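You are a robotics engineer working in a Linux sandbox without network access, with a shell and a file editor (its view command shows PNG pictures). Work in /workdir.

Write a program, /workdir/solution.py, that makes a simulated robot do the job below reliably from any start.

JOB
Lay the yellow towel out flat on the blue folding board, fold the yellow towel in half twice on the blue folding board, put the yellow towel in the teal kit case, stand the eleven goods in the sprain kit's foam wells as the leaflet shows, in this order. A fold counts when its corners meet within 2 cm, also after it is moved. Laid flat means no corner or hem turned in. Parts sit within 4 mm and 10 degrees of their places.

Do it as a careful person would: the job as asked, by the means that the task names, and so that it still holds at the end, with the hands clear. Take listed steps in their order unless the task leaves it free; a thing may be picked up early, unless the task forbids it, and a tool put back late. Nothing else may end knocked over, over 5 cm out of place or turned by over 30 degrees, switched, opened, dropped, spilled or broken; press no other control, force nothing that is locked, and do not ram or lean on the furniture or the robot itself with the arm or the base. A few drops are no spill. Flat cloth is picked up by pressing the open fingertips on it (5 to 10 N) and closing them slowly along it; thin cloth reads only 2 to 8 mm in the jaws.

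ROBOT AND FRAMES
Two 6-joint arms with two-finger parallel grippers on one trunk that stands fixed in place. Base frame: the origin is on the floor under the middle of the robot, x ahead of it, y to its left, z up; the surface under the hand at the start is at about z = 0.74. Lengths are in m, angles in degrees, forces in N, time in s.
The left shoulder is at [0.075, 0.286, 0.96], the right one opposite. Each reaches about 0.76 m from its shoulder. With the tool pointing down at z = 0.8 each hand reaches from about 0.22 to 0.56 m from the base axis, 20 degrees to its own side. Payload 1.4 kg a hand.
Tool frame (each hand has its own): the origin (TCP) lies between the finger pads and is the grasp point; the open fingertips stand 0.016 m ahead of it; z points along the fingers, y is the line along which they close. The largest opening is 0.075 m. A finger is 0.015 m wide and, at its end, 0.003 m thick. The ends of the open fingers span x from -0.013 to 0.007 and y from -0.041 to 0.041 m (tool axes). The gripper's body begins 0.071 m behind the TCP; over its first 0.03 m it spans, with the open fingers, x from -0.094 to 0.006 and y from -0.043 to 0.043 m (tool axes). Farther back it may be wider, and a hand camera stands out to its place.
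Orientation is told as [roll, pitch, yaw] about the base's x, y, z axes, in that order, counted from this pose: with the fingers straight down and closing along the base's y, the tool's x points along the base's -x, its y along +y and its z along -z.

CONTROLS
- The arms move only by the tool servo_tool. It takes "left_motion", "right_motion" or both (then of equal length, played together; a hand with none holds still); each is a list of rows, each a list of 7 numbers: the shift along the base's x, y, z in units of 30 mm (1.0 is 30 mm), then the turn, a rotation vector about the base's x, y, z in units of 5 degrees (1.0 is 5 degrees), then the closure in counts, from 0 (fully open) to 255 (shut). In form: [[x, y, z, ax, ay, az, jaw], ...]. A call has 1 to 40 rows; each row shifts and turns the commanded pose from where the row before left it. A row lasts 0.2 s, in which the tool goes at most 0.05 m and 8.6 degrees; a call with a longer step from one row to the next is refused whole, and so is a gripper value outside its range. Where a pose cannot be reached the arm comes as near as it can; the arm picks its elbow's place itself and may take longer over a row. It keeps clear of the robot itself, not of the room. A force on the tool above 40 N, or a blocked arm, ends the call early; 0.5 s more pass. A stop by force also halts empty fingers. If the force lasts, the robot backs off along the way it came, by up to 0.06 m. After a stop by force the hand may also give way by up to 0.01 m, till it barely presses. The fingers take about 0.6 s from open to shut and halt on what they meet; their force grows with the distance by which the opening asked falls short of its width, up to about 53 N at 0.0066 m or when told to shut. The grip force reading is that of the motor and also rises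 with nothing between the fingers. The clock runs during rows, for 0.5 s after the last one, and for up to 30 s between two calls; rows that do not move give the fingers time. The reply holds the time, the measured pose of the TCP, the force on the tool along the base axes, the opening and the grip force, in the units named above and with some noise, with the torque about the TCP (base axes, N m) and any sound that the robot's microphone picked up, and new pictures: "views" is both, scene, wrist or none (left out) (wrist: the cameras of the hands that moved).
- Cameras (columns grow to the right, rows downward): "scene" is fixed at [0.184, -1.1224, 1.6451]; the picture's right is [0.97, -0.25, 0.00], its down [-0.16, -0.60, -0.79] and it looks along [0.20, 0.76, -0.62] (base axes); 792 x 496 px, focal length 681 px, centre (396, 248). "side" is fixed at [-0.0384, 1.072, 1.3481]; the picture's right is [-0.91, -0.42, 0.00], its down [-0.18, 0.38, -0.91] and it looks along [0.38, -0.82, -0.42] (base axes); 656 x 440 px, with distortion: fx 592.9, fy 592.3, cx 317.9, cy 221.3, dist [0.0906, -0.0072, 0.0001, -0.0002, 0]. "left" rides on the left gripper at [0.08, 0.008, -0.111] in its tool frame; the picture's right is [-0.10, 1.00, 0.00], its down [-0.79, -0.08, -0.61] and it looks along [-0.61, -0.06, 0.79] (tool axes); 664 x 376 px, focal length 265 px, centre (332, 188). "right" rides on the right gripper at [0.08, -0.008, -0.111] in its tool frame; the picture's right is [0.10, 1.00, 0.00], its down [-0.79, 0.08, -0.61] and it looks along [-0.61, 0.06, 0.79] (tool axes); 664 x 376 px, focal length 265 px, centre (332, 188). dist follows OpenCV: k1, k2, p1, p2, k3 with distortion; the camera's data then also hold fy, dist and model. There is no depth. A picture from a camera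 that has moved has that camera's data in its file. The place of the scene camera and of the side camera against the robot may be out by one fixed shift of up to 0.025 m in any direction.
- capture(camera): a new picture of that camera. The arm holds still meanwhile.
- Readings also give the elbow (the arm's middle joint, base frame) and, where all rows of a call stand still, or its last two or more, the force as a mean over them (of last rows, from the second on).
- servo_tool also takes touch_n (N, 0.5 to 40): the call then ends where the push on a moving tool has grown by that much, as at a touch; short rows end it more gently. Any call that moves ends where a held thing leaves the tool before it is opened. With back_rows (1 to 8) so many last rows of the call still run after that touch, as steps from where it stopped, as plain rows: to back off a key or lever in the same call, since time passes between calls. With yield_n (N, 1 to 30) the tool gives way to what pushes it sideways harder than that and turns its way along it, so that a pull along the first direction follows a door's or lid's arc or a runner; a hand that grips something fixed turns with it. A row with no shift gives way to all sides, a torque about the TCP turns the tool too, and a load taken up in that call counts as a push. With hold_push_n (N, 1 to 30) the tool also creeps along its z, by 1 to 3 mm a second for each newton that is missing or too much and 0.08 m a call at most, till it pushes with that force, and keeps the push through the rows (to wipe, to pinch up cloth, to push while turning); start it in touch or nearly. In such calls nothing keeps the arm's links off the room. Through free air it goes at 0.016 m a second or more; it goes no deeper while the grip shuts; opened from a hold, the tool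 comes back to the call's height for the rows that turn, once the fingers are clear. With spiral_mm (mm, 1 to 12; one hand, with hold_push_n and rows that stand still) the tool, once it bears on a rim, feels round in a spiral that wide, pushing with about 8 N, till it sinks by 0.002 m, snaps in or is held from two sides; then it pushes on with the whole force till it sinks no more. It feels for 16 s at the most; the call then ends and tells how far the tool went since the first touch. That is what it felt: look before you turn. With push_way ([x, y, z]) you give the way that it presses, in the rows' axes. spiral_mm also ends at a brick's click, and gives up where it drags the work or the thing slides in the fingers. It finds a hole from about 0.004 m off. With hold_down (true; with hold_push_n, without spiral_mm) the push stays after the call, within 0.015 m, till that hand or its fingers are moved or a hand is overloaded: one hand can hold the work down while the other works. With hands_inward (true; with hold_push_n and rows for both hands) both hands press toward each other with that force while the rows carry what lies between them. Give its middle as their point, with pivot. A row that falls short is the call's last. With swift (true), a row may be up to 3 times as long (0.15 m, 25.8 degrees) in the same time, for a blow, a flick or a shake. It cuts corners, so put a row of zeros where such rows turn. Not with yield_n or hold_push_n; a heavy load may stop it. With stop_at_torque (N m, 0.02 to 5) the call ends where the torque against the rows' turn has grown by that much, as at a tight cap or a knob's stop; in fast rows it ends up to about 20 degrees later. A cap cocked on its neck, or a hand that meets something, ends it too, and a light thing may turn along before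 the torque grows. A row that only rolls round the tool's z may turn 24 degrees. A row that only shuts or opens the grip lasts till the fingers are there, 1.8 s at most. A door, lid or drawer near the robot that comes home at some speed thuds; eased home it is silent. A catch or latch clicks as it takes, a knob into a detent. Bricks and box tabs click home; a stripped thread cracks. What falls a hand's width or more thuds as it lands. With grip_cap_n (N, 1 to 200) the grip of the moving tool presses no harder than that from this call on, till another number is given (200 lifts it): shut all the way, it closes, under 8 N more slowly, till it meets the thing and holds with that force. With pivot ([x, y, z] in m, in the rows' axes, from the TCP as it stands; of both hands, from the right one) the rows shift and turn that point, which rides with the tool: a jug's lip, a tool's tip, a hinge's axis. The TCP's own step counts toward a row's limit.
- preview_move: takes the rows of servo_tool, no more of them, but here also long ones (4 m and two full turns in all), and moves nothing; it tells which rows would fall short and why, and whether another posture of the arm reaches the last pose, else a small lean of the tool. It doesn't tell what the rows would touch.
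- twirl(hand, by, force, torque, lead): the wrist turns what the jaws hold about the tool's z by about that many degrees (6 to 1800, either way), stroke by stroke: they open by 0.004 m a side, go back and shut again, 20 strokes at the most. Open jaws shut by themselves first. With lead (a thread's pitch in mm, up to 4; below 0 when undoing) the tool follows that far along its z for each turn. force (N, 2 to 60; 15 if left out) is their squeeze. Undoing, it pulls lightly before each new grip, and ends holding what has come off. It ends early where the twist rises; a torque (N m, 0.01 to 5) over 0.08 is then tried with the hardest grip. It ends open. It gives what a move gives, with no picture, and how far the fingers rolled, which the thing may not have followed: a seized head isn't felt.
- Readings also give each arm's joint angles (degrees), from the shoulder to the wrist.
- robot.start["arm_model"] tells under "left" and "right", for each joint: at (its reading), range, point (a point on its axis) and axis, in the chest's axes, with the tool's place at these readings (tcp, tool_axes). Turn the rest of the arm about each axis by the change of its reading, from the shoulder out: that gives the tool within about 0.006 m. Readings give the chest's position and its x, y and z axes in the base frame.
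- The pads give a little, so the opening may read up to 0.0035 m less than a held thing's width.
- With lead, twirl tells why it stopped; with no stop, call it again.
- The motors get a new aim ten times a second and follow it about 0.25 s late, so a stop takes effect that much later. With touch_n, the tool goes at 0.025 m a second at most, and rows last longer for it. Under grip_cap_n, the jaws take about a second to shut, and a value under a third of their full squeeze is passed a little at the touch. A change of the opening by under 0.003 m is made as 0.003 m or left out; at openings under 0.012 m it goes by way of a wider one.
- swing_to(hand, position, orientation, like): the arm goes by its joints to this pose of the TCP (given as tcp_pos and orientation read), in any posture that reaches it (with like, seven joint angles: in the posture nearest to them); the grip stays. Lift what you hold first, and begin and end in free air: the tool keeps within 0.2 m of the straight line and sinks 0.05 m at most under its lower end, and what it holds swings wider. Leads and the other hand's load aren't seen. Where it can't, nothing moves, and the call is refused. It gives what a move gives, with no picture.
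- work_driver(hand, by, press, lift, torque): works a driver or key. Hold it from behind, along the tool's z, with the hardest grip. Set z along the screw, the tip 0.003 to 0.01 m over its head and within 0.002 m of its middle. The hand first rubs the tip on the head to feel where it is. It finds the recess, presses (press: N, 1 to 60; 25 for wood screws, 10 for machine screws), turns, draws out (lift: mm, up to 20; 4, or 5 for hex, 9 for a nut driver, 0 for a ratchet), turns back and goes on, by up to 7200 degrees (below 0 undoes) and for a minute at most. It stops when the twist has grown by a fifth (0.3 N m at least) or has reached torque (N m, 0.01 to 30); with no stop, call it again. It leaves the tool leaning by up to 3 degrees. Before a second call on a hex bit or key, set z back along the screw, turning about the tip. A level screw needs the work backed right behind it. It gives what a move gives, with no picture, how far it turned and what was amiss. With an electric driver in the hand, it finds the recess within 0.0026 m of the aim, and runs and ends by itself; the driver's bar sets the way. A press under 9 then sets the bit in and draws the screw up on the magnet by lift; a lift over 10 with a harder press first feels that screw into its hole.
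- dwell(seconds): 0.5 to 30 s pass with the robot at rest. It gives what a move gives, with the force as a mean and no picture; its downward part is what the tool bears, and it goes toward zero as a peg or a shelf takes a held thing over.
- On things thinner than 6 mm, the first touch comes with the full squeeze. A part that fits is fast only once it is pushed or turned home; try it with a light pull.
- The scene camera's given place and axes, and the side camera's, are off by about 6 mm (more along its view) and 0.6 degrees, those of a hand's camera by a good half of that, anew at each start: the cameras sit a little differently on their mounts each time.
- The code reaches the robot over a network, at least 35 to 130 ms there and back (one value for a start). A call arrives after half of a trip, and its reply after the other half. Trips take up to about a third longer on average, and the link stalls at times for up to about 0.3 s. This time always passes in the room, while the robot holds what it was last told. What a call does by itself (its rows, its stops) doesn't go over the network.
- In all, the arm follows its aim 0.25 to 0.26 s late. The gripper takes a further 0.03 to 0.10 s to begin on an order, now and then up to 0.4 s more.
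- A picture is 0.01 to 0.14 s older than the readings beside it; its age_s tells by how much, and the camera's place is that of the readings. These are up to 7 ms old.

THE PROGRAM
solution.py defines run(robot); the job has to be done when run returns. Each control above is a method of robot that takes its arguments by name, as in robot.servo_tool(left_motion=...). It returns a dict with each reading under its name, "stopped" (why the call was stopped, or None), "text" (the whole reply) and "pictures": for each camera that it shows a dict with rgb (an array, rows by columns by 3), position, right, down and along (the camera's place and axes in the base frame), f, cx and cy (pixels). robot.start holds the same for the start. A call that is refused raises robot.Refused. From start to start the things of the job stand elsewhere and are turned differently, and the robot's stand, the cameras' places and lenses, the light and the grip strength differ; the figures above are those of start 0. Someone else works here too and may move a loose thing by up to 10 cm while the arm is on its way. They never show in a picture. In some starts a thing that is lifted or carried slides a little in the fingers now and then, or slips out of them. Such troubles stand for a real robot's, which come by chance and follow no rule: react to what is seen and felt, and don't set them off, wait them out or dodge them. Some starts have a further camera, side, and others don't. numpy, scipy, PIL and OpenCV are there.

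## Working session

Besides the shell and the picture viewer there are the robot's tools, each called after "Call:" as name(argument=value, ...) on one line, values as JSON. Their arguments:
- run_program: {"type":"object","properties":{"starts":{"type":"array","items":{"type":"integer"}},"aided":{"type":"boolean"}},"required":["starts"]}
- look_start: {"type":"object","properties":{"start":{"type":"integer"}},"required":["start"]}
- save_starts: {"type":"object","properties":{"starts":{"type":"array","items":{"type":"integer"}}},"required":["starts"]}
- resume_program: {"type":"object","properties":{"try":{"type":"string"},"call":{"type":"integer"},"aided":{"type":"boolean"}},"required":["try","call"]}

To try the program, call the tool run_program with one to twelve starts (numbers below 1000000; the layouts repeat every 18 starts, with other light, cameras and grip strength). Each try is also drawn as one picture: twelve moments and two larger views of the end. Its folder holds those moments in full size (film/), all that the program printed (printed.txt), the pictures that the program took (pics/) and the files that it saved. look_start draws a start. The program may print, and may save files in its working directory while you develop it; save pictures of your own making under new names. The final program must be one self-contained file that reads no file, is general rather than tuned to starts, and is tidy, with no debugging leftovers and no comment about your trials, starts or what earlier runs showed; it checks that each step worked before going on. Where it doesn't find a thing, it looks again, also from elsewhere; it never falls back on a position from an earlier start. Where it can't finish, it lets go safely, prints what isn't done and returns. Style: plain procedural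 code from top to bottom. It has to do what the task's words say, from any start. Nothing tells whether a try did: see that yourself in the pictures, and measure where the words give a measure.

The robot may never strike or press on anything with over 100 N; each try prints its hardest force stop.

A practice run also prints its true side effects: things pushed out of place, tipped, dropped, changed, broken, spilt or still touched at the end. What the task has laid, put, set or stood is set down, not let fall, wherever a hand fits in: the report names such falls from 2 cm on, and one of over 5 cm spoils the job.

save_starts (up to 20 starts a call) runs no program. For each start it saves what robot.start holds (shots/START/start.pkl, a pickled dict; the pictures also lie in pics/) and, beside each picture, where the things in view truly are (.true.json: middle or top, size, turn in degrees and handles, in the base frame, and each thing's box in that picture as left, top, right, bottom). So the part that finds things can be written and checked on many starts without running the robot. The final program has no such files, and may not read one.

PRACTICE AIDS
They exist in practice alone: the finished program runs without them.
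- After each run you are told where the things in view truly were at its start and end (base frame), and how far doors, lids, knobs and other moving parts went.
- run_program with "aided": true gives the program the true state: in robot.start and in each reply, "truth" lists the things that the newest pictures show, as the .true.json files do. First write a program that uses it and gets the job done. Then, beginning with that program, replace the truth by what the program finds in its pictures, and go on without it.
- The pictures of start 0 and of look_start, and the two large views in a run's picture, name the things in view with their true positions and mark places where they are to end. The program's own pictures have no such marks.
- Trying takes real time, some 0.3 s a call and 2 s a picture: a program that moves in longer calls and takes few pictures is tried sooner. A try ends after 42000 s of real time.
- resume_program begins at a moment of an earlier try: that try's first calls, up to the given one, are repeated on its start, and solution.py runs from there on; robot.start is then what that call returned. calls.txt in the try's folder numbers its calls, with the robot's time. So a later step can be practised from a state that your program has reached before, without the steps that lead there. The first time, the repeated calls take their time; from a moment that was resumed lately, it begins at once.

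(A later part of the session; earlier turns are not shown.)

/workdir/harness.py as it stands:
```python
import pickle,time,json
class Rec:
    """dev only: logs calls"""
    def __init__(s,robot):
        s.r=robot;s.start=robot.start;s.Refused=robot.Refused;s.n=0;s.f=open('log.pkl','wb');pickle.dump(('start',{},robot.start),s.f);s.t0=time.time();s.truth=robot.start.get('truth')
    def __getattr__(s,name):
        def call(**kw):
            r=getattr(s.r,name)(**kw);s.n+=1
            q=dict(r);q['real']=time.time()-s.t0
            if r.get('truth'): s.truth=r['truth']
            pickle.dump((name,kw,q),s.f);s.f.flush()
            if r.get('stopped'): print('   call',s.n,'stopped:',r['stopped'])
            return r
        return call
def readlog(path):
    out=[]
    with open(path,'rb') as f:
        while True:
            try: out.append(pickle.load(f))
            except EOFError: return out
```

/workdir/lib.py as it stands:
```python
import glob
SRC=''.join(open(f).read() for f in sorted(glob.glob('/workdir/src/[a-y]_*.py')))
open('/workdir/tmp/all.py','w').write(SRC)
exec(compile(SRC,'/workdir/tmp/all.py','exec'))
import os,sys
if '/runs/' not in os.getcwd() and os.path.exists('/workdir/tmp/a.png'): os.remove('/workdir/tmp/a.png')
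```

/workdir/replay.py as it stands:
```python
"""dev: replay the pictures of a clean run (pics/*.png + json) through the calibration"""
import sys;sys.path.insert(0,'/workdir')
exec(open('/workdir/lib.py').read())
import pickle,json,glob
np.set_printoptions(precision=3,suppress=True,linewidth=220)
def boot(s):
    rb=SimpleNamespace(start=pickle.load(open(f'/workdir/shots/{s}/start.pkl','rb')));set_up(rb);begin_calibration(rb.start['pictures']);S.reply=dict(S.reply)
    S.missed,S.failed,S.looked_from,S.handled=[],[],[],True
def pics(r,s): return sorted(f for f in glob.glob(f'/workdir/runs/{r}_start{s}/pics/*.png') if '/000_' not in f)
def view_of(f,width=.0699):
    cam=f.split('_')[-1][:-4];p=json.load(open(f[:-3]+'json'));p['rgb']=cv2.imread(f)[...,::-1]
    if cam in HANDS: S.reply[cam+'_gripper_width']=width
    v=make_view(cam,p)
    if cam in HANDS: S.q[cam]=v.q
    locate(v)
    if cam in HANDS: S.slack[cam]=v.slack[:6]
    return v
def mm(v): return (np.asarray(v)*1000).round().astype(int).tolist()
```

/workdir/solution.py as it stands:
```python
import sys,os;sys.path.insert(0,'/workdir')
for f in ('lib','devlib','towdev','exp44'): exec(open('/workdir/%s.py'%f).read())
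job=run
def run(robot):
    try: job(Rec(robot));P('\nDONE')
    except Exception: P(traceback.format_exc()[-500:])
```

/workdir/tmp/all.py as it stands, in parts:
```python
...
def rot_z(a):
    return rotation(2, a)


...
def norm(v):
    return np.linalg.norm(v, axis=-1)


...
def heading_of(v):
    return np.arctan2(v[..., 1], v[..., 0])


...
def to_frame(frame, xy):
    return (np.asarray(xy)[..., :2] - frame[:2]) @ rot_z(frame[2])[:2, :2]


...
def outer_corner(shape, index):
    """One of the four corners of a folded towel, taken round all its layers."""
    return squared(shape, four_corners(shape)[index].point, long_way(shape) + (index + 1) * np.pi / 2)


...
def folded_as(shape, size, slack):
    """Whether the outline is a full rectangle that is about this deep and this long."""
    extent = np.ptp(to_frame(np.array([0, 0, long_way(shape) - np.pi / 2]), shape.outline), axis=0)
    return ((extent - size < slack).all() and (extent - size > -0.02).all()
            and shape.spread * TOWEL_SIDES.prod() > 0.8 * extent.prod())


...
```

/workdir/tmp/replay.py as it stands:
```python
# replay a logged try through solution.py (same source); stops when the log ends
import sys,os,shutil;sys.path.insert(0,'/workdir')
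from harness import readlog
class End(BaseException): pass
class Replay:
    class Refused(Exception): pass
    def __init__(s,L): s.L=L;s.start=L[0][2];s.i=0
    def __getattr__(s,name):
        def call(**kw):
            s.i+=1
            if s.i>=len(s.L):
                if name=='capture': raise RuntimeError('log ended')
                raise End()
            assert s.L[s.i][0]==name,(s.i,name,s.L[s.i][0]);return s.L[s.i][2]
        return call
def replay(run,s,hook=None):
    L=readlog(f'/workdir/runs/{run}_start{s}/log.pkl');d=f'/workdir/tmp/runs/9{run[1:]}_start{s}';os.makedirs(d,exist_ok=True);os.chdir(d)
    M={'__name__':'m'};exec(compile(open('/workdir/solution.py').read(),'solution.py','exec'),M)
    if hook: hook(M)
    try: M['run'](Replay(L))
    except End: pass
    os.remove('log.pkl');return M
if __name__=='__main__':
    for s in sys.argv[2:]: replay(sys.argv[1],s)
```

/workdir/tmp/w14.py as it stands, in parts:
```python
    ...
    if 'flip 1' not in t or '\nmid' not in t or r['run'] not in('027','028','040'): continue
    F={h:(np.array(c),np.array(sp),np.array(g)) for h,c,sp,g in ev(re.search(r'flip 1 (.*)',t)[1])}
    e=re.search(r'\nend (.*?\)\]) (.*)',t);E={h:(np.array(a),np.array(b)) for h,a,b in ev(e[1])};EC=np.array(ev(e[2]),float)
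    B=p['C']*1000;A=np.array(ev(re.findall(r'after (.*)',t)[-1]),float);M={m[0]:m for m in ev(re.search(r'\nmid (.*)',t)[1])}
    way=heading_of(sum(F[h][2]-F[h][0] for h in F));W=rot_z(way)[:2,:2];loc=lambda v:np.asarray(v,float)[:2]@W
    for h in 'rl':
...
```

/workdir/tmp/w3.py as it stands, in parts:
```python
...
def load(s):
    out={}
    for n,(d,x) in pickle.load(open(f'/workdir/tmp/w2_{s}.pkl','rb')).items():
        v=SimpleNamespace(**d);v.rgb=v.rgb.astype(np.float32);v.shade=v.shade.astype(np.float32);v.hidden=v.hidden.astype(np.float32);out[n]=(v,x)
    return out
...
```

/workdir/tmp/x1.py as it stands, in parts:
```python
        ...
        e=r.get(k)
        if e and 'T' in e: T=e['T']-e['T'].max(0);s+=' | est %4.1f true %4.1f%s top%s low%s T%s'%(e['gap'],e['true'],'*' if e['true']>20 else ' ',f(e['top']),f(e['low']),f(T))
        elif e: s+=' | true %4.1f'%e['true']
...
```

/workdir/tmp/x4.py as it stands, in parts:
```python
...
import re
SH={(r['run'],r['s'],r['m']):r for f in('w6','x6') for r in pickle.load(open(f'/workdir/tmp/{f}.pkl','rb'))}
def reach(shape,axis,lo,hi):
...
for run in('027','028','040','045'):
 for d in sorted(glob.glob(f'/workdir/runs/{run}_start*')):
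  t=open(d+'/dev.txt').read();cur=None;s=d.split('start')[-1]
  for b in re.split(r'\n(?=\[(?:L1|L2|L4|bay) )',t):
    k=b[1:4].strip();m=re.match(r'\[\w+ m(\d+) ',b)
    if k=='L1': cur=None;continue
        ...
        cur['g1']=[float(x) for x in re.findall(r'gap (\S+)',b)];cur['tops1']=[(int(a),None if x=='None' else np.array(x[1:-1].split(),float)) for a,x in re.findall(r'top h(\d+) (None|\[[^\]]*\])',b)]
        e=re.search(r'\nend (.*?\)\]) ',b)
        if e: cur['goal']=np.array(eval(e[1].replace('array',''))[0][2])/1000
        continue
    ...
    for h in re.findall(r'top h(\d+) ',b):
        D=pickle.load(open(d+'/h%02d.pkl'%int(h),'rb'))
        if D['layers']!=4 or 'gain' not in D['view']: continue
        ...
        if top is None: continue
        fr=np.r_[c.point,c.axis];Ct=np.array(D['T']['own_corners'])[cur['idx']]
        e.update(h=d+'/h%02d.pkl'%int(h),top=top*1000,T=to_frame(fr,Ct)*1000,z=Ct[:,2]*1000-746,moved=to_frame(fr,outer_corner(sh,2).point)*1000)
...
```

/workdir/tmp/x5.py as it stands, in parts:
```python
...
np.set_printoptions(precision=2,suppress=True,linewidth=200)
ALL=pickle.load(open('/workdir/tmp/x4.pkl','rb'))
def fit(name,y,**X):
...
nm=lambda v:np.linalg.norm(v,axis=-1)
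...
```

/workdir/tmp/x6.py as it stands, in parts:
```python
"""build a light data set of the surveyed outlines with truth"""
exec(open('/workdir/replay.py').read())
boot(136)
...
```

```bash
cd /workdir; cat > tmp/x7.py <<'EOF'
exec(open('/workdir/tmp/x5.py').read().split("if __name__")[0])
soft=lambda t:1/(1+np.exp(-(t-20)/.7))
def feats(r,k):
    e=r[k];return dict(top=e['top'],L=e['len'][0]-r['size'][1]/2,d=np.nan_to_num(r['depth'][1]-e['depth'][0]),cov=e.get('cov'),true=e['true'])
def old(f,k,A): 
    t=f['top']
    return max(nm(t),nm(f['cov']),nm(f['cov']-t)-4) if k=='L4' else nm(t)+2
def lagged(f,k,A):
    t=f['top'];low=np.array([min((A['cov'][0]+A['d'])/2-2,0),A['cov'][1]])
    if k=='bay': low=np.array([min(t[0]+low[0]-A['top'][0]-4.5,0),-2])
    return max(nm(t),nm(low),nm(low-t))+1.5*(k=='bay')
def sized(x0=-4.5,xs=.4,y0=-10,ys=.9,extra=0,bay=0,tx=0):
    def rule(f,k,A):
        t=np.minimum(f['top'],0);low=np.minimum([x0+xs*f['d'],y0-ys*f['L']],0)
        return max(nm(t+[tx,0]),nm(low)+extra,nm(t-[low[0],0]))+bay*(k=='bay')
    return rule
RULES=dict(old=old,lagged=lagged,sized=sized(),extra2=sized(extra=2),extra3=sized(extra=3),x6=sized(x0=-6,xs=.6,extra=1),x7=sized(x0=-7,xs=.7,extra=1),y12=sized(x0=-6,xs=.6,y0=-12,ys=1),tx=sized(x0=-6,xs=.6,y0=-12,ys=1,tx=-2))
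for k in('L4','bay','both'):
    need=('L4','bay') if k!='L4' else('L4',)
    rows=[r for r in ALL if all('T' in r.get(q,{}) and r[q]['shape_ok'] for q in need) and 'cov' in r['L4']]
    print(k,len(rows))
    for name,rule in RULES.items():
        ks=need if k=='both' else(k,)
        est=np.array([max(rule(feats(r,q),q,feats(r,'L4')) for q in ks) for r in rows]);true=np.array([max(r[q]['true'] for q in ks) for r in rows]);o=np.argsort(est)
        print('  %-8s'%name,*['| %d%% thr %.1f fail %.3f mean %.1f'%(p*100,est[o[n-1]],soft(true[o[:n]]).mean(),true[o[:n]].mean()) for p in ((.25,.35,.45,.55) if k=='both' else (.35,.5,.65,.8)) for n in [int(p*len(o))]],'corr %.2f'%np.corrcoef(np.minimum(est,25),np.minimum(true,25))[0,1])
EOF
python3 tmp/x7.py
```

```text
L4 123
  old      | 35% thr 14.1 fail 0.073 mean 15.0 | 50% thr 15.8 fail 0.103 mean 15.7 | 65% thr 17.0 fail 0.118 mean 16.1 | 80% thr 19.0 fail 0.151 mean 16.6 corr 0.64
  lagged   | 35% thr 14.1 fail 0.073 mean 15.1 | 50% thr 15.7 fail 0.119 mean 15.8 | 65% thr 17.0 fail 0.119 mean 16.1 | 80% thr 19.1 fail 0.151 mean 16.6 corr 0.64
  sized    | 35% thr 14.2 fail 0.050 mean 14.8 | 50% thr 15.5 fail 0.090 mean 15.5 | 65% thr 16.6 fail 0.093 mean 15.9 | 80% thr 18.4 fail 0.143 mean 16.6 corr 0.68
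  extra2   | 35% thr 15.0 fail 0.076 mean 15.1 | 50% thr 16.0 fail 0.072 mean 15.4 | 65% thr 18.0 fail 0.112 mean 16.0 | 80% thr 18.8 fail 0.135 mean 16.5 corr 0.70
  extra3   | 35% thr 15.5 fail 0.076 mean 15.1 | 50% thr 16.9 fail 0.076 mean 15.5 | 65% thr 18.1 fail 0.115 mean 16.1 | 80% thr 19.5 fail 0.151 mean 16.6 corr 0.69
  x6       | 35% thr 15.3 fail 0.076 mean 15.2 | 50% thr 16.1 fail 0.088 mean 15.5 | 65% thr 17.5 fail 0.090 mean 15.9 | 80% thr 19.1 fail 0.148 mean 16.6 corr 0.69
  x7       | 35% thr 15.8 fail 0.063 mean 15.2 | 50% thr 16.5 fail 0.105 mean 15.7 | 65% thr 18.0 fail 0.111 mean 16.1 | 80% thr 19.8 fail 0.154 mean 16.6 corr 0.67
  y12      | 35% thr 15.7 fail 0.063 mean 15.1 | 50% thr 16.8 fail 0.074 mean 15.5 | 65% thr 18.2 fail 0.114 mean 16.0 | 80% thr 19.6 fail 0.141 mean 16.5 corr 0.68
  tx       | 35% thr 16.0 fail 0.075 mean 15.1 | 50% thr 17.0 fail 0.074 mean 15.5 | 65% thr 18.7 fail 0.114 mean 16.0 | 80% thr 19.9 fail 0.145 mean 16.6 corr 0.68
bay 108
  old      | 35% thr 13.7 fail 0.088 mean 14.2 | 50% thr 15.0 fail 0.067 mean 14.3 | 65% thr 17.0 fail 0.062 mean 14.6 | 80% thr 18.5 fail 0.078 mean 15.1 corr 0.72
  lagged   | 35% thr 14.8 fail 0.053 mean 14.0 | 50% thr 16.3 fail 0.054 mean 14.4 | 65% thr 17.5 fail 0.055 mean 14.6 | 80% thr 19.0 fail 0.077 mean 15.1 corr 0.72
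  sized    | 35% thr 12.5 fail 0.053 mean 13.8 | 50% thr 13.6 fail 0.062 mean 14.2 | 65% thr 15.3 fail 0.057 mean 14.5 | 80% thr 17.4 fail 0.066 mean 15.0 corr 0.78
  extra2   | 35% thr 12.8 fail 0.053 mean 13.8 | 50% thr 13.9 fail 0.038 mean 14.1 | 65% thr 15.3 fail 0.037 mean 14.4 | 80% thr 17.4 fail 0.066 mean 15.0 corr 0.80
  extra3   | 35% thr 12.8 fail 0.053 mean 13.8 | 50% thr 14.0 fail 0.039 mean 14.2 | 65% thr 15.6 fail 0.031 mean 14.4 | 80% thr 17.6 fail 0.069 mean 15.0 corr 0.81
  x6       | 35% thr 13.0 fail 0.053 mean 13.8 | 50% thr 14.3 fail 0.038 mean 14.1 | 65% thr 15.3 fail 0.057 mean 14.5 | 80% thr 18.2 fail 0.066 mean 15.0 corr 0.81
  x7       | 35% thr 13.3 fail 0.051 mean 13.7 | 50% thr 14.4 fail 0.038 mean 14.1 | 65% thr 15.8 fail 0.057 mean 14.5 | 80% thr 18.6 fail 0.064 mean 15.0 corr 0.82
  y12      | 35% thr 13.1 fail 0.052 mean 13.7 | 50% thr 14.3 fail 0.038 mean 14.2 | 65% thr 15.8 fail 0.037 mean 14.4 | 80% thr 18.4 fail 0.063 mean 15.0 corr 0.82
  tx       | 35% thr 13.4 fail 0.054 mean 14.0 | 50% thr 14.9 fail 0.039 mean 14.1 | 65% thr 16.0 fail 0.037 mean 14.4 | 80% thr 18.4 fail 0.063 mean 15.0 corr 0.79
both 108
  old      | 25% thr 14.2 fail 0.097 mean 15.2 | 35% thr 15.2 fail 0.123 mean 15.8 | 45% thr 16.2 fail 0.148 mean 16.3 | 55% thr 17.0 fail 0.148 mean 16.4 corr 0.70
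  lagged   | 25% thr 15.4 fail 0.147 mean 15.9 | 35% thr 16.1 fail 0.128 mean 16.0 | 45% thr 16.6 fail 0.128 mean 16.2 | 55% thr 17.5 fail 0.125 mean 16.4 corr 0.70
  sized    | 25% thr 13.6 fail 0.032 mean 14.6 | 35% thr 14.7 fail 0.092 mean 15.4 | 45% thr 15.4 fail 0.136 mean 16.0 | 55% thr 16.3 fail 0.125 mean 16.2 corr 0.76
  extra2   | 25% thr 14.1 fail 0.042 mean 14.9 | 35% thr 15.4 fail 0.077 mean 15.4 | 45% thr 16.2 fail 0.079 mean 15.7 | 55% thr 17.1 fail 0.103 mean 16.1 corr 0.77
  extra3   | 25% thr 14.3 fail 0.042 mean 14.9 | 35% thr 15.6 fail 0.082 mean 15.5 | 45% thr 16.6 fail 0.069 mean 15.8 | 55% thr 17.5 fail 0.087 mean 16.0 corr 0.75
  x6       | 25% thr 14.5 fail 0.041 mean 14.8 | 35% thr 15.4 fail 0.077 mean 15.4 | 45% thr 16.0 fail 0.096 mean 15.8 | 55% thr 17.1 fail 0.102 mean 16.1 corr 0.78
  x7       | 25% thr 14.8 fail 0.077 mean 15.2 | 35% thr 15.8 fail 0.063 mean 15.4 | 45% thr 16.3 fail 0.083 mean 15.7 | 55% thr 17.4 fail 0.102 mean 16.1 corr 0.77
  y12      | 25% thr 14.8 fail 0.041 mean 14.8 | 35% thr 15.7 fail 0.082 mean 15.5 | 45% thr 16.6 fail 0.068 mean 15.8 | 55% thr 17.5 fail 0.104 mean 16.1 corr 0.76
  tx       | 25% thr 15.0 fail 0.006 mean 14.6 | 35% thr 16.0 fail 0.077 mean 15.4 | 45% thr 17.0 fail 0.079 mean 15.7 | 55% thr 18.1 fail 0.103 mean 16.1 corr 0.76
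```

```bash
cd /workdir; cat > tmp/x8.py <<'EOF'
exec(open('/workdir/tmp/x7.py').read().split("for k in('L4','bay','both')")[0])
rng=np.random.default_rng(0)
def table(rule,runs):
    T=[]
    for r in ALL:
        if r['run'] not in runs or 'L4' not in r: continue
        ok=lambda q:'T' in r.get(q,{}) and r[q]['shape_ok'] and 'cov' in r['L4']
        if ok('L4') and 'bay' not in r and r['run']!='045': continue
        T.append([rule(feats(r,q),q,feats(r,'L4')) if ok(q) else 99 for q in('L4','bay')]+[r['L4']['true'],r.get('bay',{}).get('true',99)])
    return np.array(T)
def sim(T,g2,g3,slope,limit,N=20000):
    t=np.zeros(N);done=np.zeros(N,bool);f2=np.ones(N);f3=np.ones(N);n=np.zeros(N)
    while True:
        live=~done&(t<limit)
        if not live.any(): break
        k=T[rng.integers(len(T),size=N)];t+=live*(rng.gamma(4,70,N)+50)/.87;n+=live
        a2=k[:,0]<g2+slope*t/limit;t+=live*a2*45;a=live&a2&(k[:,1]<g3+slope*t/limit)&(t<limit)
        f2[a]=soft(k[a,2:].max(1));f3[a]=soft(k[a,3]);done|=a
    return 'fail %.3f bay %.3f timeout %.3f cycles %.1f t %d worst of 12 %d'%(f2.mean(),f3.mean(),1-done.mean(),n.mean(),t.mean(),t[:N//12*12].reshape(-1,12).max(1).mean())
for runs in(('045',),('027','028','040','045')):
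    print(runs);print(' old',sim(table(old,runs),18,18,3,4500))
    for name in('y12','extra2','tx'):
        T=table(RULES[name],runs)
        for g2,g3,slope,limit in((16.5,16,3,6500),(15.5,15.5,4,6500),(15,15,4,6500),(14.5,15,5,6500),(14,14.5,6,6500),(14,14,5,8000)): print(' ',name,g2,g3,slope,limit,sim(T,g2,g3,slope,limit))
EOF
python3 tmp/x8.py
```

```text
('045',)
 old fail 0.182 bay 0.068 timeout 0.000 cycles 1.5 t 631 worst of 12 1458
  y12 16.5 16 3 6500 fail 0.043 bay 0.025 timeout 0.000 cycles 2.5 t 981 worst of 12 2421
  y12 15.5 15.5 4 6500 fail 0.031 bay 0.019 timeout 0.000 cycles 2.8 t 1109 worst of 12 2758
  y12 15 15 4 6500 fail 0.018 bay 0.011 timeout 0.000 cycles 3.2 t 1259 worst of 12 3121
  y12 14.5 15 5 6500 fail 0.014 bay 0.009 timeout 0.000 cycles 3.3 t 1296 worst of 12 3167
  y12 14 14.5 6 6500 fail 0.013 bay 0.008 timeout 0.000 cycles 3.5 t 1377 worst of 12 3296
  y12 14 14 5 8000 fail 0.007 bay 0.004 timeout 0.000 cycles 3.9 t 1534 worst of 12 3726
  extra2 16.5 16 3 6500 fail 0.097 bay 0.050 timeout 0.000 cycles 2.1 t 858 worst of 12 2105
  extra2 15.5 15.5 4 6500 fail 0.045 bay 0.028 timeout 0.000 cycles 2.4 t 980 worst of 12 2443
  extra2 15 15 4 6500 fail 0.040 bay 0.025 timeout 0.000 cycles 2.7 t 1092 worst of 12 2660
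  extra2 14.5 15 5 6500 fail 0.040 bay 0.026 timeout 0.000 cycles 2.9 t 1136 worst of 12 2791
  extra2 14 14.5 6 6500 fail 0.032 bay 0.020 timeout 0.000 cycles 3.0 t 1205 worst of 12 2922
  extra2 14 14 5 8000 fail 0.025 bay 0.016 timeout 0.000 cycles 3.3 t 1298 worst of 12 3238
  tx 16.5 16 3 6500 fail 0.043 bay 0.026 timeout 0.000 cycles 2.6 t 1020 worst of 12 2517
  tx 15.5 15.5 4 6500 fail 0.031 bay 0.020 timeout 0.000 cycles 2.9 t 1165 worst of 12 2914
  tx 15 15 4 6500 fail 0.017 bay 0.011 timeout 0.000 cycles 3.2 t 1272 worst of 12 3190
  tx 14.5 15 5 6500 fail 0.015 bay 0.009 timeout 0.000 cycles 3.4 t 1333 worst of 12 3277
  tx 14 14.5 6 6500 fail 0.014 bay 0.009 timeout 0.000 cycles 3.6 t 1417 worst of 12 3376
  tx 14 14 5 8000 fail 0.008 bay 0.005 timeout 0.000 cycles 3.9 t 1546 worst of 12 3782
('027', '028', '040', '045')
 old fail 0.173 bay 0.066 timeout 0.000 cycles 1.6 t 650 worst of 12 1486
  y12 16.5 16 3 6500 fail 0.072 bay 0.027 timeout 0.000 cycles 2.3 t 942 worst of 12 2297
  y12 15.5 15.5 4 6500 fail 0.072 bay 0.026 timeout 0.000 cycles 2.8 t 1130 worst of 12 2739
  y12 15 15 4 6500 fail 0.072 bay 0.023 timeout 0.000 cycles 3.2 t 1286 worst of 12 3064
  y12 14.5 15 5 6500 fail 0.070 bay 0.022 timeout 0.000 cycles 3.4 t 1348 worst of 12 3180
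  y12 14 14.5 6 6500 fail 0.063 bay 0.017 timeout 0.000 cycles 3.7 t 1443 worst of 12 3348
  y12 14 14 5 8000 fail 0.057 bay 0.013 timeout 0.000 cycles 4.1 t 1620 worst of 12 3860
  extra2 16.5 16 3 6500 fail 0.103 bay 0.042 timeout 0.000 cycles 2.1 t 859 worst of 12 2082
  extra2 15.5 15.5 4 6500 fail 0.077 bay 0.031 timeout 0.000 cycles 2.5 t 1012 worst of 12 2432
  extra2 15 15 4 6500 fail 0.077 bay 0.030 timeout 0.000 cycles 2.9 t 1154 worst of 12 2791
  extra2 14.5 15 5 6500 fail 0.077 bay 0.030 timeout 0.000 cycles 3.1 t 1212 worst of 12 2885
  extra2 14 14.5 6 6500 fail 0.068 bay 0.023 timeout 0.000 cycles 3.3 t 1290 worst of 12 3017
  extra2 14 14 5 8000 fail 0.063 bay 0.019 timeout 0.000 cycles 3.6 t 1429 worst of 12 3482
  tx 16.5 16 3 6500 fail 0.077 bay 0.030 timeout 0.000 cycles 2.6 t 1043 worst of 12 2553
  tx 15.5 15.5 4 6500 fail 0.071 bay 0.026 timeout 0.000 cycles 3.1 t 1241 worst of 12 3009
  tx 15 15 4 6500 fail 0.057 bay 0.016 timeout 0.000 cycles 3.5 t 1384 worst of 12 3384
  tx 14.5 15 5 6500 fail 0.056 bay 0.013 timeout 0.000 cycles 3.7 t 1468 worst of 12 3484
  tx 14 14.5 6 6500 fail 0.047 bay 0.011 timeout 0.000 cycles 4.1 t 1589 worst of 12 3573
  tx 14 14 5 8000 fail 0.030 bay 0.008 timeout 0.000 cycles 4.6 t 1813 worst of 12 4229
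```

```bash
cd /workdir; cat > tmp/x9.py <<'EOF'
exec(open('/workdir/tmp/x7.py').read().split("for k in('L4','bay','both')")[0])
f=lambda a:'('+','.join('%3d'%round(x) for x in np.ravel(a))+')'
for r in ALL:
    for q in('L4','bay'):
        if 'T' in r.get(q,{}) and r[q]['shape_ok']:
            F=feats(r,q);est=RULES['y12'](F,q,None)
            if est<17.5 and F['true']>19.5: T=r[q]['T'];print(r['run'],r['s'],r['m'],q,'est %.1f true %.1f'%(est,F['true']),'top',f(F['top']),'L %.1f d %.1f'%(F['L'],F['d']),f(T-T.max(0)),'z',f(r[q]['z']),'outer',f(T.max(0)),'len',f(r[q]['len']),'size',r['size'],r[q]['h'][-22:])
EOF
python3 tmp/x9.py
```

```text
027 39 14 L4 est 15.8 true 21.5 top ( -4,-15) L 0.2 d -4.9 ( -7, -9, -4,  0,  0,  0, -9,-19) z (  3, 11, 17, 30) outer (  3,  0) len (149,147,148) size [278. 298.] ns/027_start39/h07.pkl
028 73 6 L4 est 13.2 true 22.5 top ( -3,-10) L -0.0 d 0.8 (  0,-18, -4, -9,-13,  0,-14,-11) z (  7,  8, 18, 23) outer ( 10,  2) len (139,135,134) size [298. 278.] ns/028_start73/h03.pkl
040 121 27 L4 est 14.8 true 27.3 top ( -7,-13) L -6.5 d -2.6 ( -8,-26, -1, -3,  0,  0, -5,-13) z (  3, 25, 32, 35) outer ( -7, -3) len (133,134,135) size [298. 278.] s/040_start121/h05.pkl
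040 121 27 bay est 9.9 true 20.2 top (  0, -9) L -14.9 d 3.2 ( -9,-19,  0, -3, -2,  0, -4,-13) z (  0, 20, 26, 32) outer ( -2,  9) len (124,122,121) size [298. 278.] s/040_start121/h06.pkl
045 220 8 L4 est 15.7 true 20.6 top (  1, -8) L 0.3 d -6.5 (  0,-13,-16,  0, -5, -7, -5, -9) z (  3, 10, 19, 27) outer (  4,  2) len (139,140,137) size [298. 278.] s/045_start220/h03.pkl
045 220 8 bay est 11.6 true 19.8 top ( -1, -7) L -3.4 d -2.9 (  0,-12,-16,  0, -7, -1, -5, -7) z (  1,  8, 14, 23) outer (  2,  1) len (136,132,131) size [298. 278.] s/045_start220/h04.pkl
045 220 17 L4 est 17.2 true 22.4 top (-12, -9) L 4.6 d 1.9 ( -8,-21, -2,-14,  0,  0,-10,-10) z (  3,  8, 19, 22) outer ( -3,  4) len (154,153,151) size [278. 298.] s/045_start220/h07.pkl
045 220 17 bay est 15.7 true 19.7 top ( -3,-11) L 2.5 d -0.3 ( -8,-18, -3,-15,  0,  0, -3,-12) z (  1,  6, 17, 18) outer ( -1,  1) len (151,150,148) size [278. 298.] s/045_start220/h08.pkl
045 222 55 bay est 16.2 true 21.4 top (  0, -9) L 3.2 d 1.0 (  0,-21, -3,-18, -4,  0, -7,-12) z (  1,  6, 18, 24) outer (  6,  2) len (152,149,144) size [278. 298.] s/045_start222/h28.pkl
045 226 42 L4 est 17.5 true 22.0 top ( -1, -7) L 4.6 d 0.8 (  0,-22,  0,-13, -4,  0, -2, -9) z (  3,  8, 18, 22) outer ( -2,  0) len (154,153,152) size [278. 298.] s/045_start226/h23.pkl
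045 230 14 bay est 16.5 true 20.2 top ( -3,-14) L 3.6 d 0.8 ( -7,-19,  0,-13,  0,  0, -3,-14) z (  1,  6, 11, 19) outer (  1,  0) len (153,149,148) size [278. 298.] s/045_start230/h04.pkl
045 230 43 bay est 11.1 true 21.1 top ( -3, -9) L -7.3 d -5.9 (  0,  0,-21, -4, -8, -3, -6,-13) z (  1, 10, 16, 21) outer (  3,  2) len (132,131,127) size [298. 278.] s/045_start230/h16.pkl
```

```bash
cd /workdir; cat > tmp/x10.py <<'EOF'
"""stage 1: estimates against the truth"""
exec(open('/workdir/replay.py').read())
import re
boot(136)
SH={(r['run'],r['s'],r['m']):r for f in('w6','x6') for r in pickle.load(open(f'/workdir/tmp/{f}.pkl','rb'))}
X={(r['run'],r['s'],r['m']):r for r in pickle.load(open('/workdir/tmp/x4.pkl','rb'))};out=[]
for run in('040','045'):
 for d in sorted(glob.glob(f'/workdir/runs/{run}_start*')):
  t=open(d+'/dev.txt').read();s=d.split('start')[-1];bl=re.split(r'\n(?=\[(?:L1|L2|L4|bay) )',t)
  for a,b in zip(bl,bl[1:]):
    if not(a.startswith('[L1') and b.startswith('[L2') and '\nend' in a): continue
    m=int(re.match(r'\[\w+ m(\d+) ',b)[1]);r=X[run,s,m];R=SH[run,s,m];sh=R['shape'];S.x=R['x']
    E={h:np.array(g)/1000 for h,_,g in eval(re.search(r'\nend (.*?\)\]) ',a)[1].replace('array',''))}
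    row=dict(run=run,s=s,m=m,ok='stage 1 True' in b,size=r['size'],depth=r['depth'],X=r,shape_ok=folded_as(sh,R['size']/[2,1],.022),len=norm(outer_corner(sh,1).point-outer_corner(sh,2).point)*1000)
    C=R['C'][r['idx']];row['true']={'l':norm(C[0,:2]-C[1,:2])*1000,'r':norm(C[2,:2]-C[3,:2])*1000}
    for h,top in r['tops1']:
        if top is None: continue
        D=pickle.load(open(d+'/h%02d.pkl'%h,'rb'));fr=np.r_[D['point'],D['axis']];k='l' if norm(D['point']-E['l'])<.1 else 'r'
        Ct=np.array(D['T']['own_corners'])[r['idx']][[0,1] if k=='l' else[3,2]]
        row[k]=dict(top=D['top']*1000,T=to_frame(fr,Ct)*1000,low=to_frame(fr,E[k]+([.004,-.001] if k=='l' else[-.007,-.004]))*1000)
    out.append(row)
pickle.dump(out,open('/workdir/tmp/x10.pkl','wb'))
f=lambda a:'('+','.join('%3d'%round(x) for x in np.ravel(a))+')'
for r in out:
    if r['run']!='045': continue
    s='%s %2d %s'%(r['s'],r['m'],'ok' if r['ok'] else '--')
    for k in'lr':
        if k in r: e=r[k];s+=' | est %4.1f true %4.1f%s top%s low%s T%s'%(max(norm(e['top']),norm(e['low']),norm(e['low']-e['top'])-4),r['true'][k],'*' if r['true'][k]>20 else' ',f(e['top']),f(e['low']),f(e['T']-e['T'].max(0)))
    if max(r['true'].values())>19 or not r['ok']: print(s,f([r['X'].get(q,{}).get('true',0) for q in('L4','bay')]))
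A=[r for r in out if r['run']=='045'];print(len(A),sum(r['ok'] for r in A),sum(r['ok'] and max(r['true'].values())>20 for r in A))
EOF
python3 tmp/x10.py
```

```text
220  8 ok | est 16.0 true 20.6* top(-10,  0) low(  0,-16) T(  0,-13,-16,  0) | est 19.1 true 23.8* top(-19,  2) low( -2, -7) T(  0, -9,-22,  0) ( 21, 20)
220 35 -- | est 43.1 true 13.6  top(-31,-30) low(  6,-15) T(  0, -8,-11,  0) (  0,  0)
220 55 ok | est 10.4 true 13.4  top( -1,  1) low(-10, -3) T(-12, -7,  0,  0) | est 18.1 true 23.9* top( -6,  1) low(  6,-17) T(  0,-19,-14,  0) ( 21,  0)
222  7 ok | est 10.5 true  8.0  top(  1, -3) low( -5, -9) T( -1, -8,  0,  0) | est 15.4 true 19.4  top(-13,  0) low(  2,-12) T(  0,-12,-15,  0) ( 18, 17)
222 29 -- | est 10.2 true 15.7  top( -3,  3) low( -3,-10) T( -8,-14,  0,  0) | est 20.2 true 24.1* top( -6,  1) low(  5,-20) T(  0,-19,-15,  0) (  0,  0)
223 14 -- | est 11.9 true 12.0  top( -3,  0) low(  4,-11) T(  0,-12, -1,  0) | est 23.1 true 29.7* top( -4,  1) low( 13,-19) T(  0,-25,-16,  0) (  0,  0)
223 25 ok | est 12.1 true 12.6  top( -2,  0) low( -1,-12) T(  0,-12, -5,  0) | est 19.0 true 22.4* top(-19,  1) low( -1,  6) T(  0, -8,-21,  0) ( 17, 19)
223 50 ok | est 11.0 true 14.3  top( -6,  0) low( -1,-11) T(  0,-13, -7,  0) | est 19.1 true 23.4* top(-19,  2) low(  1, -3) T(  0, -6,-23,  0) ( 13, 11)
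224 18 -- | est 10.7 true  8.0  top( -2, -1) low(-10, -3) T( -8,  0,  0,  0) | est 20.3 true 18.9  top(-18,  2) low(  2,-12) T(  0,-10,-16,  0) (  0,  0)
224 22 -- | est 11.6 true  9.0  top( -2,  2) low(  9, -8) T(  0, -9,  0,  0) | est 22.6 true 26.9* top(-18,  3) low(  3,-14) T(-20,  0,  0,-18) (  0,  0)
225  6 -- | est  9.4 true  9.8  top(  0, -1) low(  3, -9) T( -5, -9,  0,  0) | est 21.4 true 23.3* top( -8, -2) low(  3,-21) T(  0,-18,-14,  0) (  0,  0)
225 12 ok | est  9.5 true 11.4  top( -1,  1) low(  1, -9) T( -4,-11,  0,  0) | est 18.8 true 25.5* top( -9,  1) low(  6,-17) T(  0,-18,-18,  0) (  0,  0)
225 26 ok | est  6.2 true  6.7  top( -1,  1) low( -2, -6) T( -3, -6,  0,  0) | est 17.5 true 21.4* top(-17,  4) low( -1, -9) T(  0,-13,-17,  0) ( 16, 13)
225 32 -- | est 12.6 true 10.2  top(  1, -1) low(  6,-11) T(  0,-10, -2,  0) | est 20.0 true 10.8  top( -9,  2) low(  7,-16) T(  0, -4,-10,  0) (  0,  0)
225 50 ok | est  9.5 true 13.9  top(  0,  0) low(  0, -9) T(  0,-12, -7,  0) | est 10.0 true 21.2* top(-10,  1) low(  2,  1) T(  0,-15,-15,  0) ( 20, 16)
227 48 ok | est 11.8 true  8.9  top(  1,  0) low( -6,-10) T( -4, -8,  0,  0) | est 14.3 true 21.6* top(-10,  1) low(  7, -7) T(  0,-18,-12,  0) ( 16, 12)
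228  8 -- | est 11.3 true 11.0  top(  1, -3) low( -2,-11) T(  0,-11, -1,  0) | est 19.4 true 19.4  top(-13,  1) low(  6,-12) T(  0,-11,-16,  0) (  0,  0)
228 27 -- | est 11.2 true  8.1  top(  1, -2) low( -1,-11) T(  0, -8, -2,  0) | est 20.2 true 19.1  top(-10,  2) low(  2,-19) T(  0,-13,-14,  0) (  0,  0)
228 41 ok | est  7.1 true  8.2  top( -1,  2) low( -5, -5) T(  0, -8, -2,  0) | est 16.8 true 21.1* top(-13,  0) low(  1,-16) T(  0,-12,-17,  0) ( 18, 18)
229 26 ok | est 13.8 true 14.3  top( -2,  2) low( -6,-12) T( -3,-14,  0,  0) | est 16.2 true 26.2* top( -9,  0) low(  6,-13) T(  0,-19,-18,  0) ( 27,  0)
229 53 ok | est 10.4 true 10.8  top(  0,  0) low( -5, -9) T(  0,-10, -3,  0) | est 11.6 true 19.4  top(-10,  1) low(  1,-10) T(  0,-12,-15,  0) (  0,  0)
230 49 ok | est 10.6 true 10.8  top(  1,  0) low(  2,-10) T(  0,-10, -4,  0) | est 16.6 true 19.8  top(-12,  1) low(  2,-14) T(  0,-13,-15,  0) ( 11, 13)
230 55 ok | est 12.2 true 13.0  top(  1,  0) low(  0,-12) T(  0,-12, -5,  0) | est 18.0 true 22.7* top(-11,  0) low(  4,-16) T(  0,-15,-17,  0) ( 14, 16)
231  9 ok | est 17.1 true 16.2  top(  0,  0) low( -3,-17) T(  0,-15, -6,  0) | est 13.7 true 20.6* top(-12,  1) low(  2,-10) T(  0,-13,-16,  0) (  0,  0)
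231 34 ok | est 14.2 true 15.6  top( -3,  0) low( -7,-13) T(  0,-11,-11,  0) | est 18.5 true 21.6* top(-16,  4) low(  3, -8) T(  0,-10,-19,  0) ( 15, 12)
231 42 -- | est 11.8 true 12.0  top(  1,  0) low(  1,-12) T(  0,-12,  0,  0) | est 45.1 true 16.3  top(-30,-29) low(  1,  9) T(  0, -2,-16,  0) (  0,  0)
231 52 ok | est 11.0 true 11.0  top(  1,  0) low( -5,-10) T(  0,-11, -1,  0) | est 15.8 true 19.8  top(-11,  1) low(  4,-12) T(  0,-13,-15,  0) ( 15, 29)
78 68 13
```

```bash
cd /workdir; cat > tmp/x11.py <<'EOF'
exec(open('/workdir/replay.py').read())
import re
exec(open('/workdir/tmp/x5.py').read().split("ALL=")[1].split('\n',1)[1].split("if __name")[0])
boot(136)
SH={(r['run'],r['s'],r['m']):r for f in('w6','x6') for r in pickle.load(open(f'/workdir/tmp/{f}.pkl','rb'))}
ev=lambda s:eval(s.replace('array',''));out=[]
for run in('027','028','040','045'):
 for d in sorted(glob.glob(f'/workdir/runs/{run}_start*')):
  t=open(d+'/dev.txt').read();s=d.split('start')[-1];bl=re.split(r'\n(?=\[(?:L1|L2|L4|bay) )',t)
  for t,b in zip(bl,bl[1:]):
    if not(t.startswith('[L1') and b.startswith('[L2') and '\nend' in t and '\nmid' in t): continue
    m=int(re.match(r'\[\w+ m(\d+) ',b)[1])
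    if (run,s,m) not in SH: continue
    R=SH[run,s,m];C=R['C']*1000
    F={h:(np.array(c),np.array(sp),np.array(g)) for h,c,sp,g in ev(re.search(r'flip 1 (.*)',t)[1])}
    e=re.search(r'\nend (.*?\)\]) (.*)',t);E={h:(np.array(a),np.array(b)) for h,a,b in ev(e[1])};EC=np.array(ev(e[2]),float)
    B=np.array(ev(re.findall(r'before (.*)',t)[-1]),float);A=np.array(ev(re.findall(r'after (.*)',t)[-1]),float);M={m[0]:m for m in ev(re.search(r'\nmid (.*)',t)[1])}
    way=heading_of(sum(F[h][2]-F[h][0] for h in F));W=rot_z(way)[:2,:2];loc=lambda v:np.asarray(v,float)[:2]@W
    row=dict(run=run,s=s,m=m,size=R['size']*1000,way=np.degrees(way))
    for h in 'rl':
        c,sp,g=F[h];i=norm(B[:,:2]-c).argmin();j=norm(B[:,:2]-g).argmin();tip,g2=E[h];MC=np.array(M[h][2],float)
        row[h]=dict(split=loc(C[i]-C[j]),aim=loc(tip[:2]-g2)-loc(sp)*[-1,1],sp=loc(sp),cerr=loc(c-B[i,:2]),goalerr=loc(g2-EC[j,:2]),rel=loc(C[j]-EC[j]),end=loc(EC[i,:2]-tip[:2]),d=loc(C[i,:2]-tip[:2])-loc(B[i,:2]-c-sp)*[-1,1],tip=tip,endz=EC[i,2],z=C[i,2]-746,shift=loc(g2-g),held=loc(A[i]-B[i]),true_sp=loc(c+sp-B[i,:2]))
    out.append(row)
pickle.dump(out,open('/workdir/tmp/x11.pkl','wb'))
f=lambda a:'('+','.join('%.0f'%x for x in np.ravel(a))+')'
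for h in'rl':
  for run in('027','028','040','045'):
    A=[r[h] for r in out if r['run']==run and norm(r[h]['split'])<35 and r[h]['split'][1]>-10]
    print(h,run,len(A),*[k+f(np.mean([a[k] for a in A],0))+'±'+f(np.std([a[k] for a in A],0)) for k in('split','aim','cerr','goalerr','rel','end','d','shift','endz','z')])
A=[r for r in out if r['run']=='045' and norm(r['r']['split'])<35 and r['r']['split'][1]>-10];g=lambda h,k:np.array([r[h][k] for r in A],float)
for h in'rl':
  for ax in(0,1):
    y=g(h,'split')[:,ax];X={k+'xy'[a]:g(h,k)[:,a] for k in('aim','sp','shift','tip','cerr','goalerr','rel','end','d','held','true_sp') for a in(0,1)};X.update(size=np.array([r['size'][0] for r in A]),way=np.array([r['way'] for r in A]),tipz=g(h,'tip')[:,2],endz=g(h,'endz'))
    print(h,'xy'[ax],{k:round(np.corrcoef(y,v)[0,1],2).item() for k,v in X.items() if abs(np.corrcoef(y,v)[0,1])>.25})
print(np.corrcoef(np.c_[g('r','split'),g('l','split')].T))
EOF
python3 tmp/x11.py
```

```text
r 027 25 split(4,8)±(7,4) aim(-11,10)±(1,2) cerr(0,3)±(2,2) goalerr(5,2)±(4,3) rel(-4,-1)±(3,1) end(-3,-12)±(4,3) d(5,-2)±(7,4) shift(-1,-0)±(2,0) endz(19)±(7) z(16)±(5)
r 028 18 split(3,11)±(6,3) aim(-13,15)±(2,2) cerr(1,3)±(1,2) goalerr(8,1)±(4,3) rel(-5,-1)±(3,1) end(-3,-11)±(4,3) d(3,-2)±(8,4) shift(-2,-0)±(2,0) endz(18)±(8) z(18)±(4)
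r 040 24 split(7,12)±(7,3) aim(-14,14)±(2,2) cerr(-0,4)±(2,2) goalerr(5,3)±(4,3) rel(-4,-1)±(4,1) end(-4,-12)±(3,5) d(13,-2)±(7,3) shift(-2,0)±(2,0) endz(15)±(5) z(17)±(4)
r 045 78 split(7,13)±(7,3) aim(-18,16)±(2,2) cerr(1,4)±(1,2) goalerr(6,3)±(4,3) rel(-4,-1)±(4,1) end(-1,-12)±(4,4) d(15,-3)±(8,4) shift(-3,-0)±(3,0) endz(17)±(7) z(17)±(4)
l 027 25 split(0,3)±(4,4) aim(1,6)±(2,2) cerr(1,-0)±(2,2) goalerr(-1,1)±(4,2) rel(1,0)±(2,1) end(-1,14)±(2,4) d(1,-4)±(5,3) shift(-3,1)±(3,3) endz(23)±(7) z(13)±(4)
l 028 18 split(-3,7)±(3,3) aim(0,10)±(2,2) cerr(-0,1)±(2,2) goalerr(-5,1)±(4,3) rel(1,0)±(2,1) end(-1,15)±(2,4) d(2,-3)±(4,4) shift(-4,1)±(4,3) endz(24)±(8) z(12)±(4)
l 040 24 split(-1,7)±(5,4) aim(2,11)±(1,2) cerr(1,1)±(2,2) goalerr(-3,1)±(6,3) rel(1,-0)±(1,1) end(-0,13)±(2,4) d(-0,-4)±(7,3) shift(-2,0)±(3,3) endz(24)±(9) z(14)±(6)
l 045 78 split(-3,9)±(5,3) aim(3,12)±(2,2) cerr(1,1)±(2,2) goalerr(-5,2)±(5,2) rel(0,0)±(2,1) end(-1,14)±(2,4) d(-1,-4)±(6,3) shift(-2,0)±(3,2) endz(22)±(7) z(14)±(5)
r x {'goalerrx': 0.31, 'goalerry': 0.31, 'dx': 0.74, 'heldx': -0.32}
r y {'spy': 0.42, 'goalerry': 0.58, 'relx': 0.4, 'rely': 0.33, 'endx': -0.35, 'dx': 0.36, 'dy': 0.49, 'heldy': 0.54, 'true_spy': 0.36, 'size': 0.32, 'tipz': 0.36, 'endz': 0.44}
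l x {'shiftx': -0.29, 'cerry': 0.26, 'goalerrx': 0.47, 'dx': 0.41}
l y {'spx': 0.32, 'cerry': -0.32, 'dy': 0.46, 'true_spy': -0.29, 'size': 0.26}
[[ 1.     0.373  0.254  0.3  ]
 [ 0.373  1.    -0.228  0.438]
 [ 0.254 -0.228  1.    -0.289]
 [ 0.3    0.438 -0.289  1.   ]]
```

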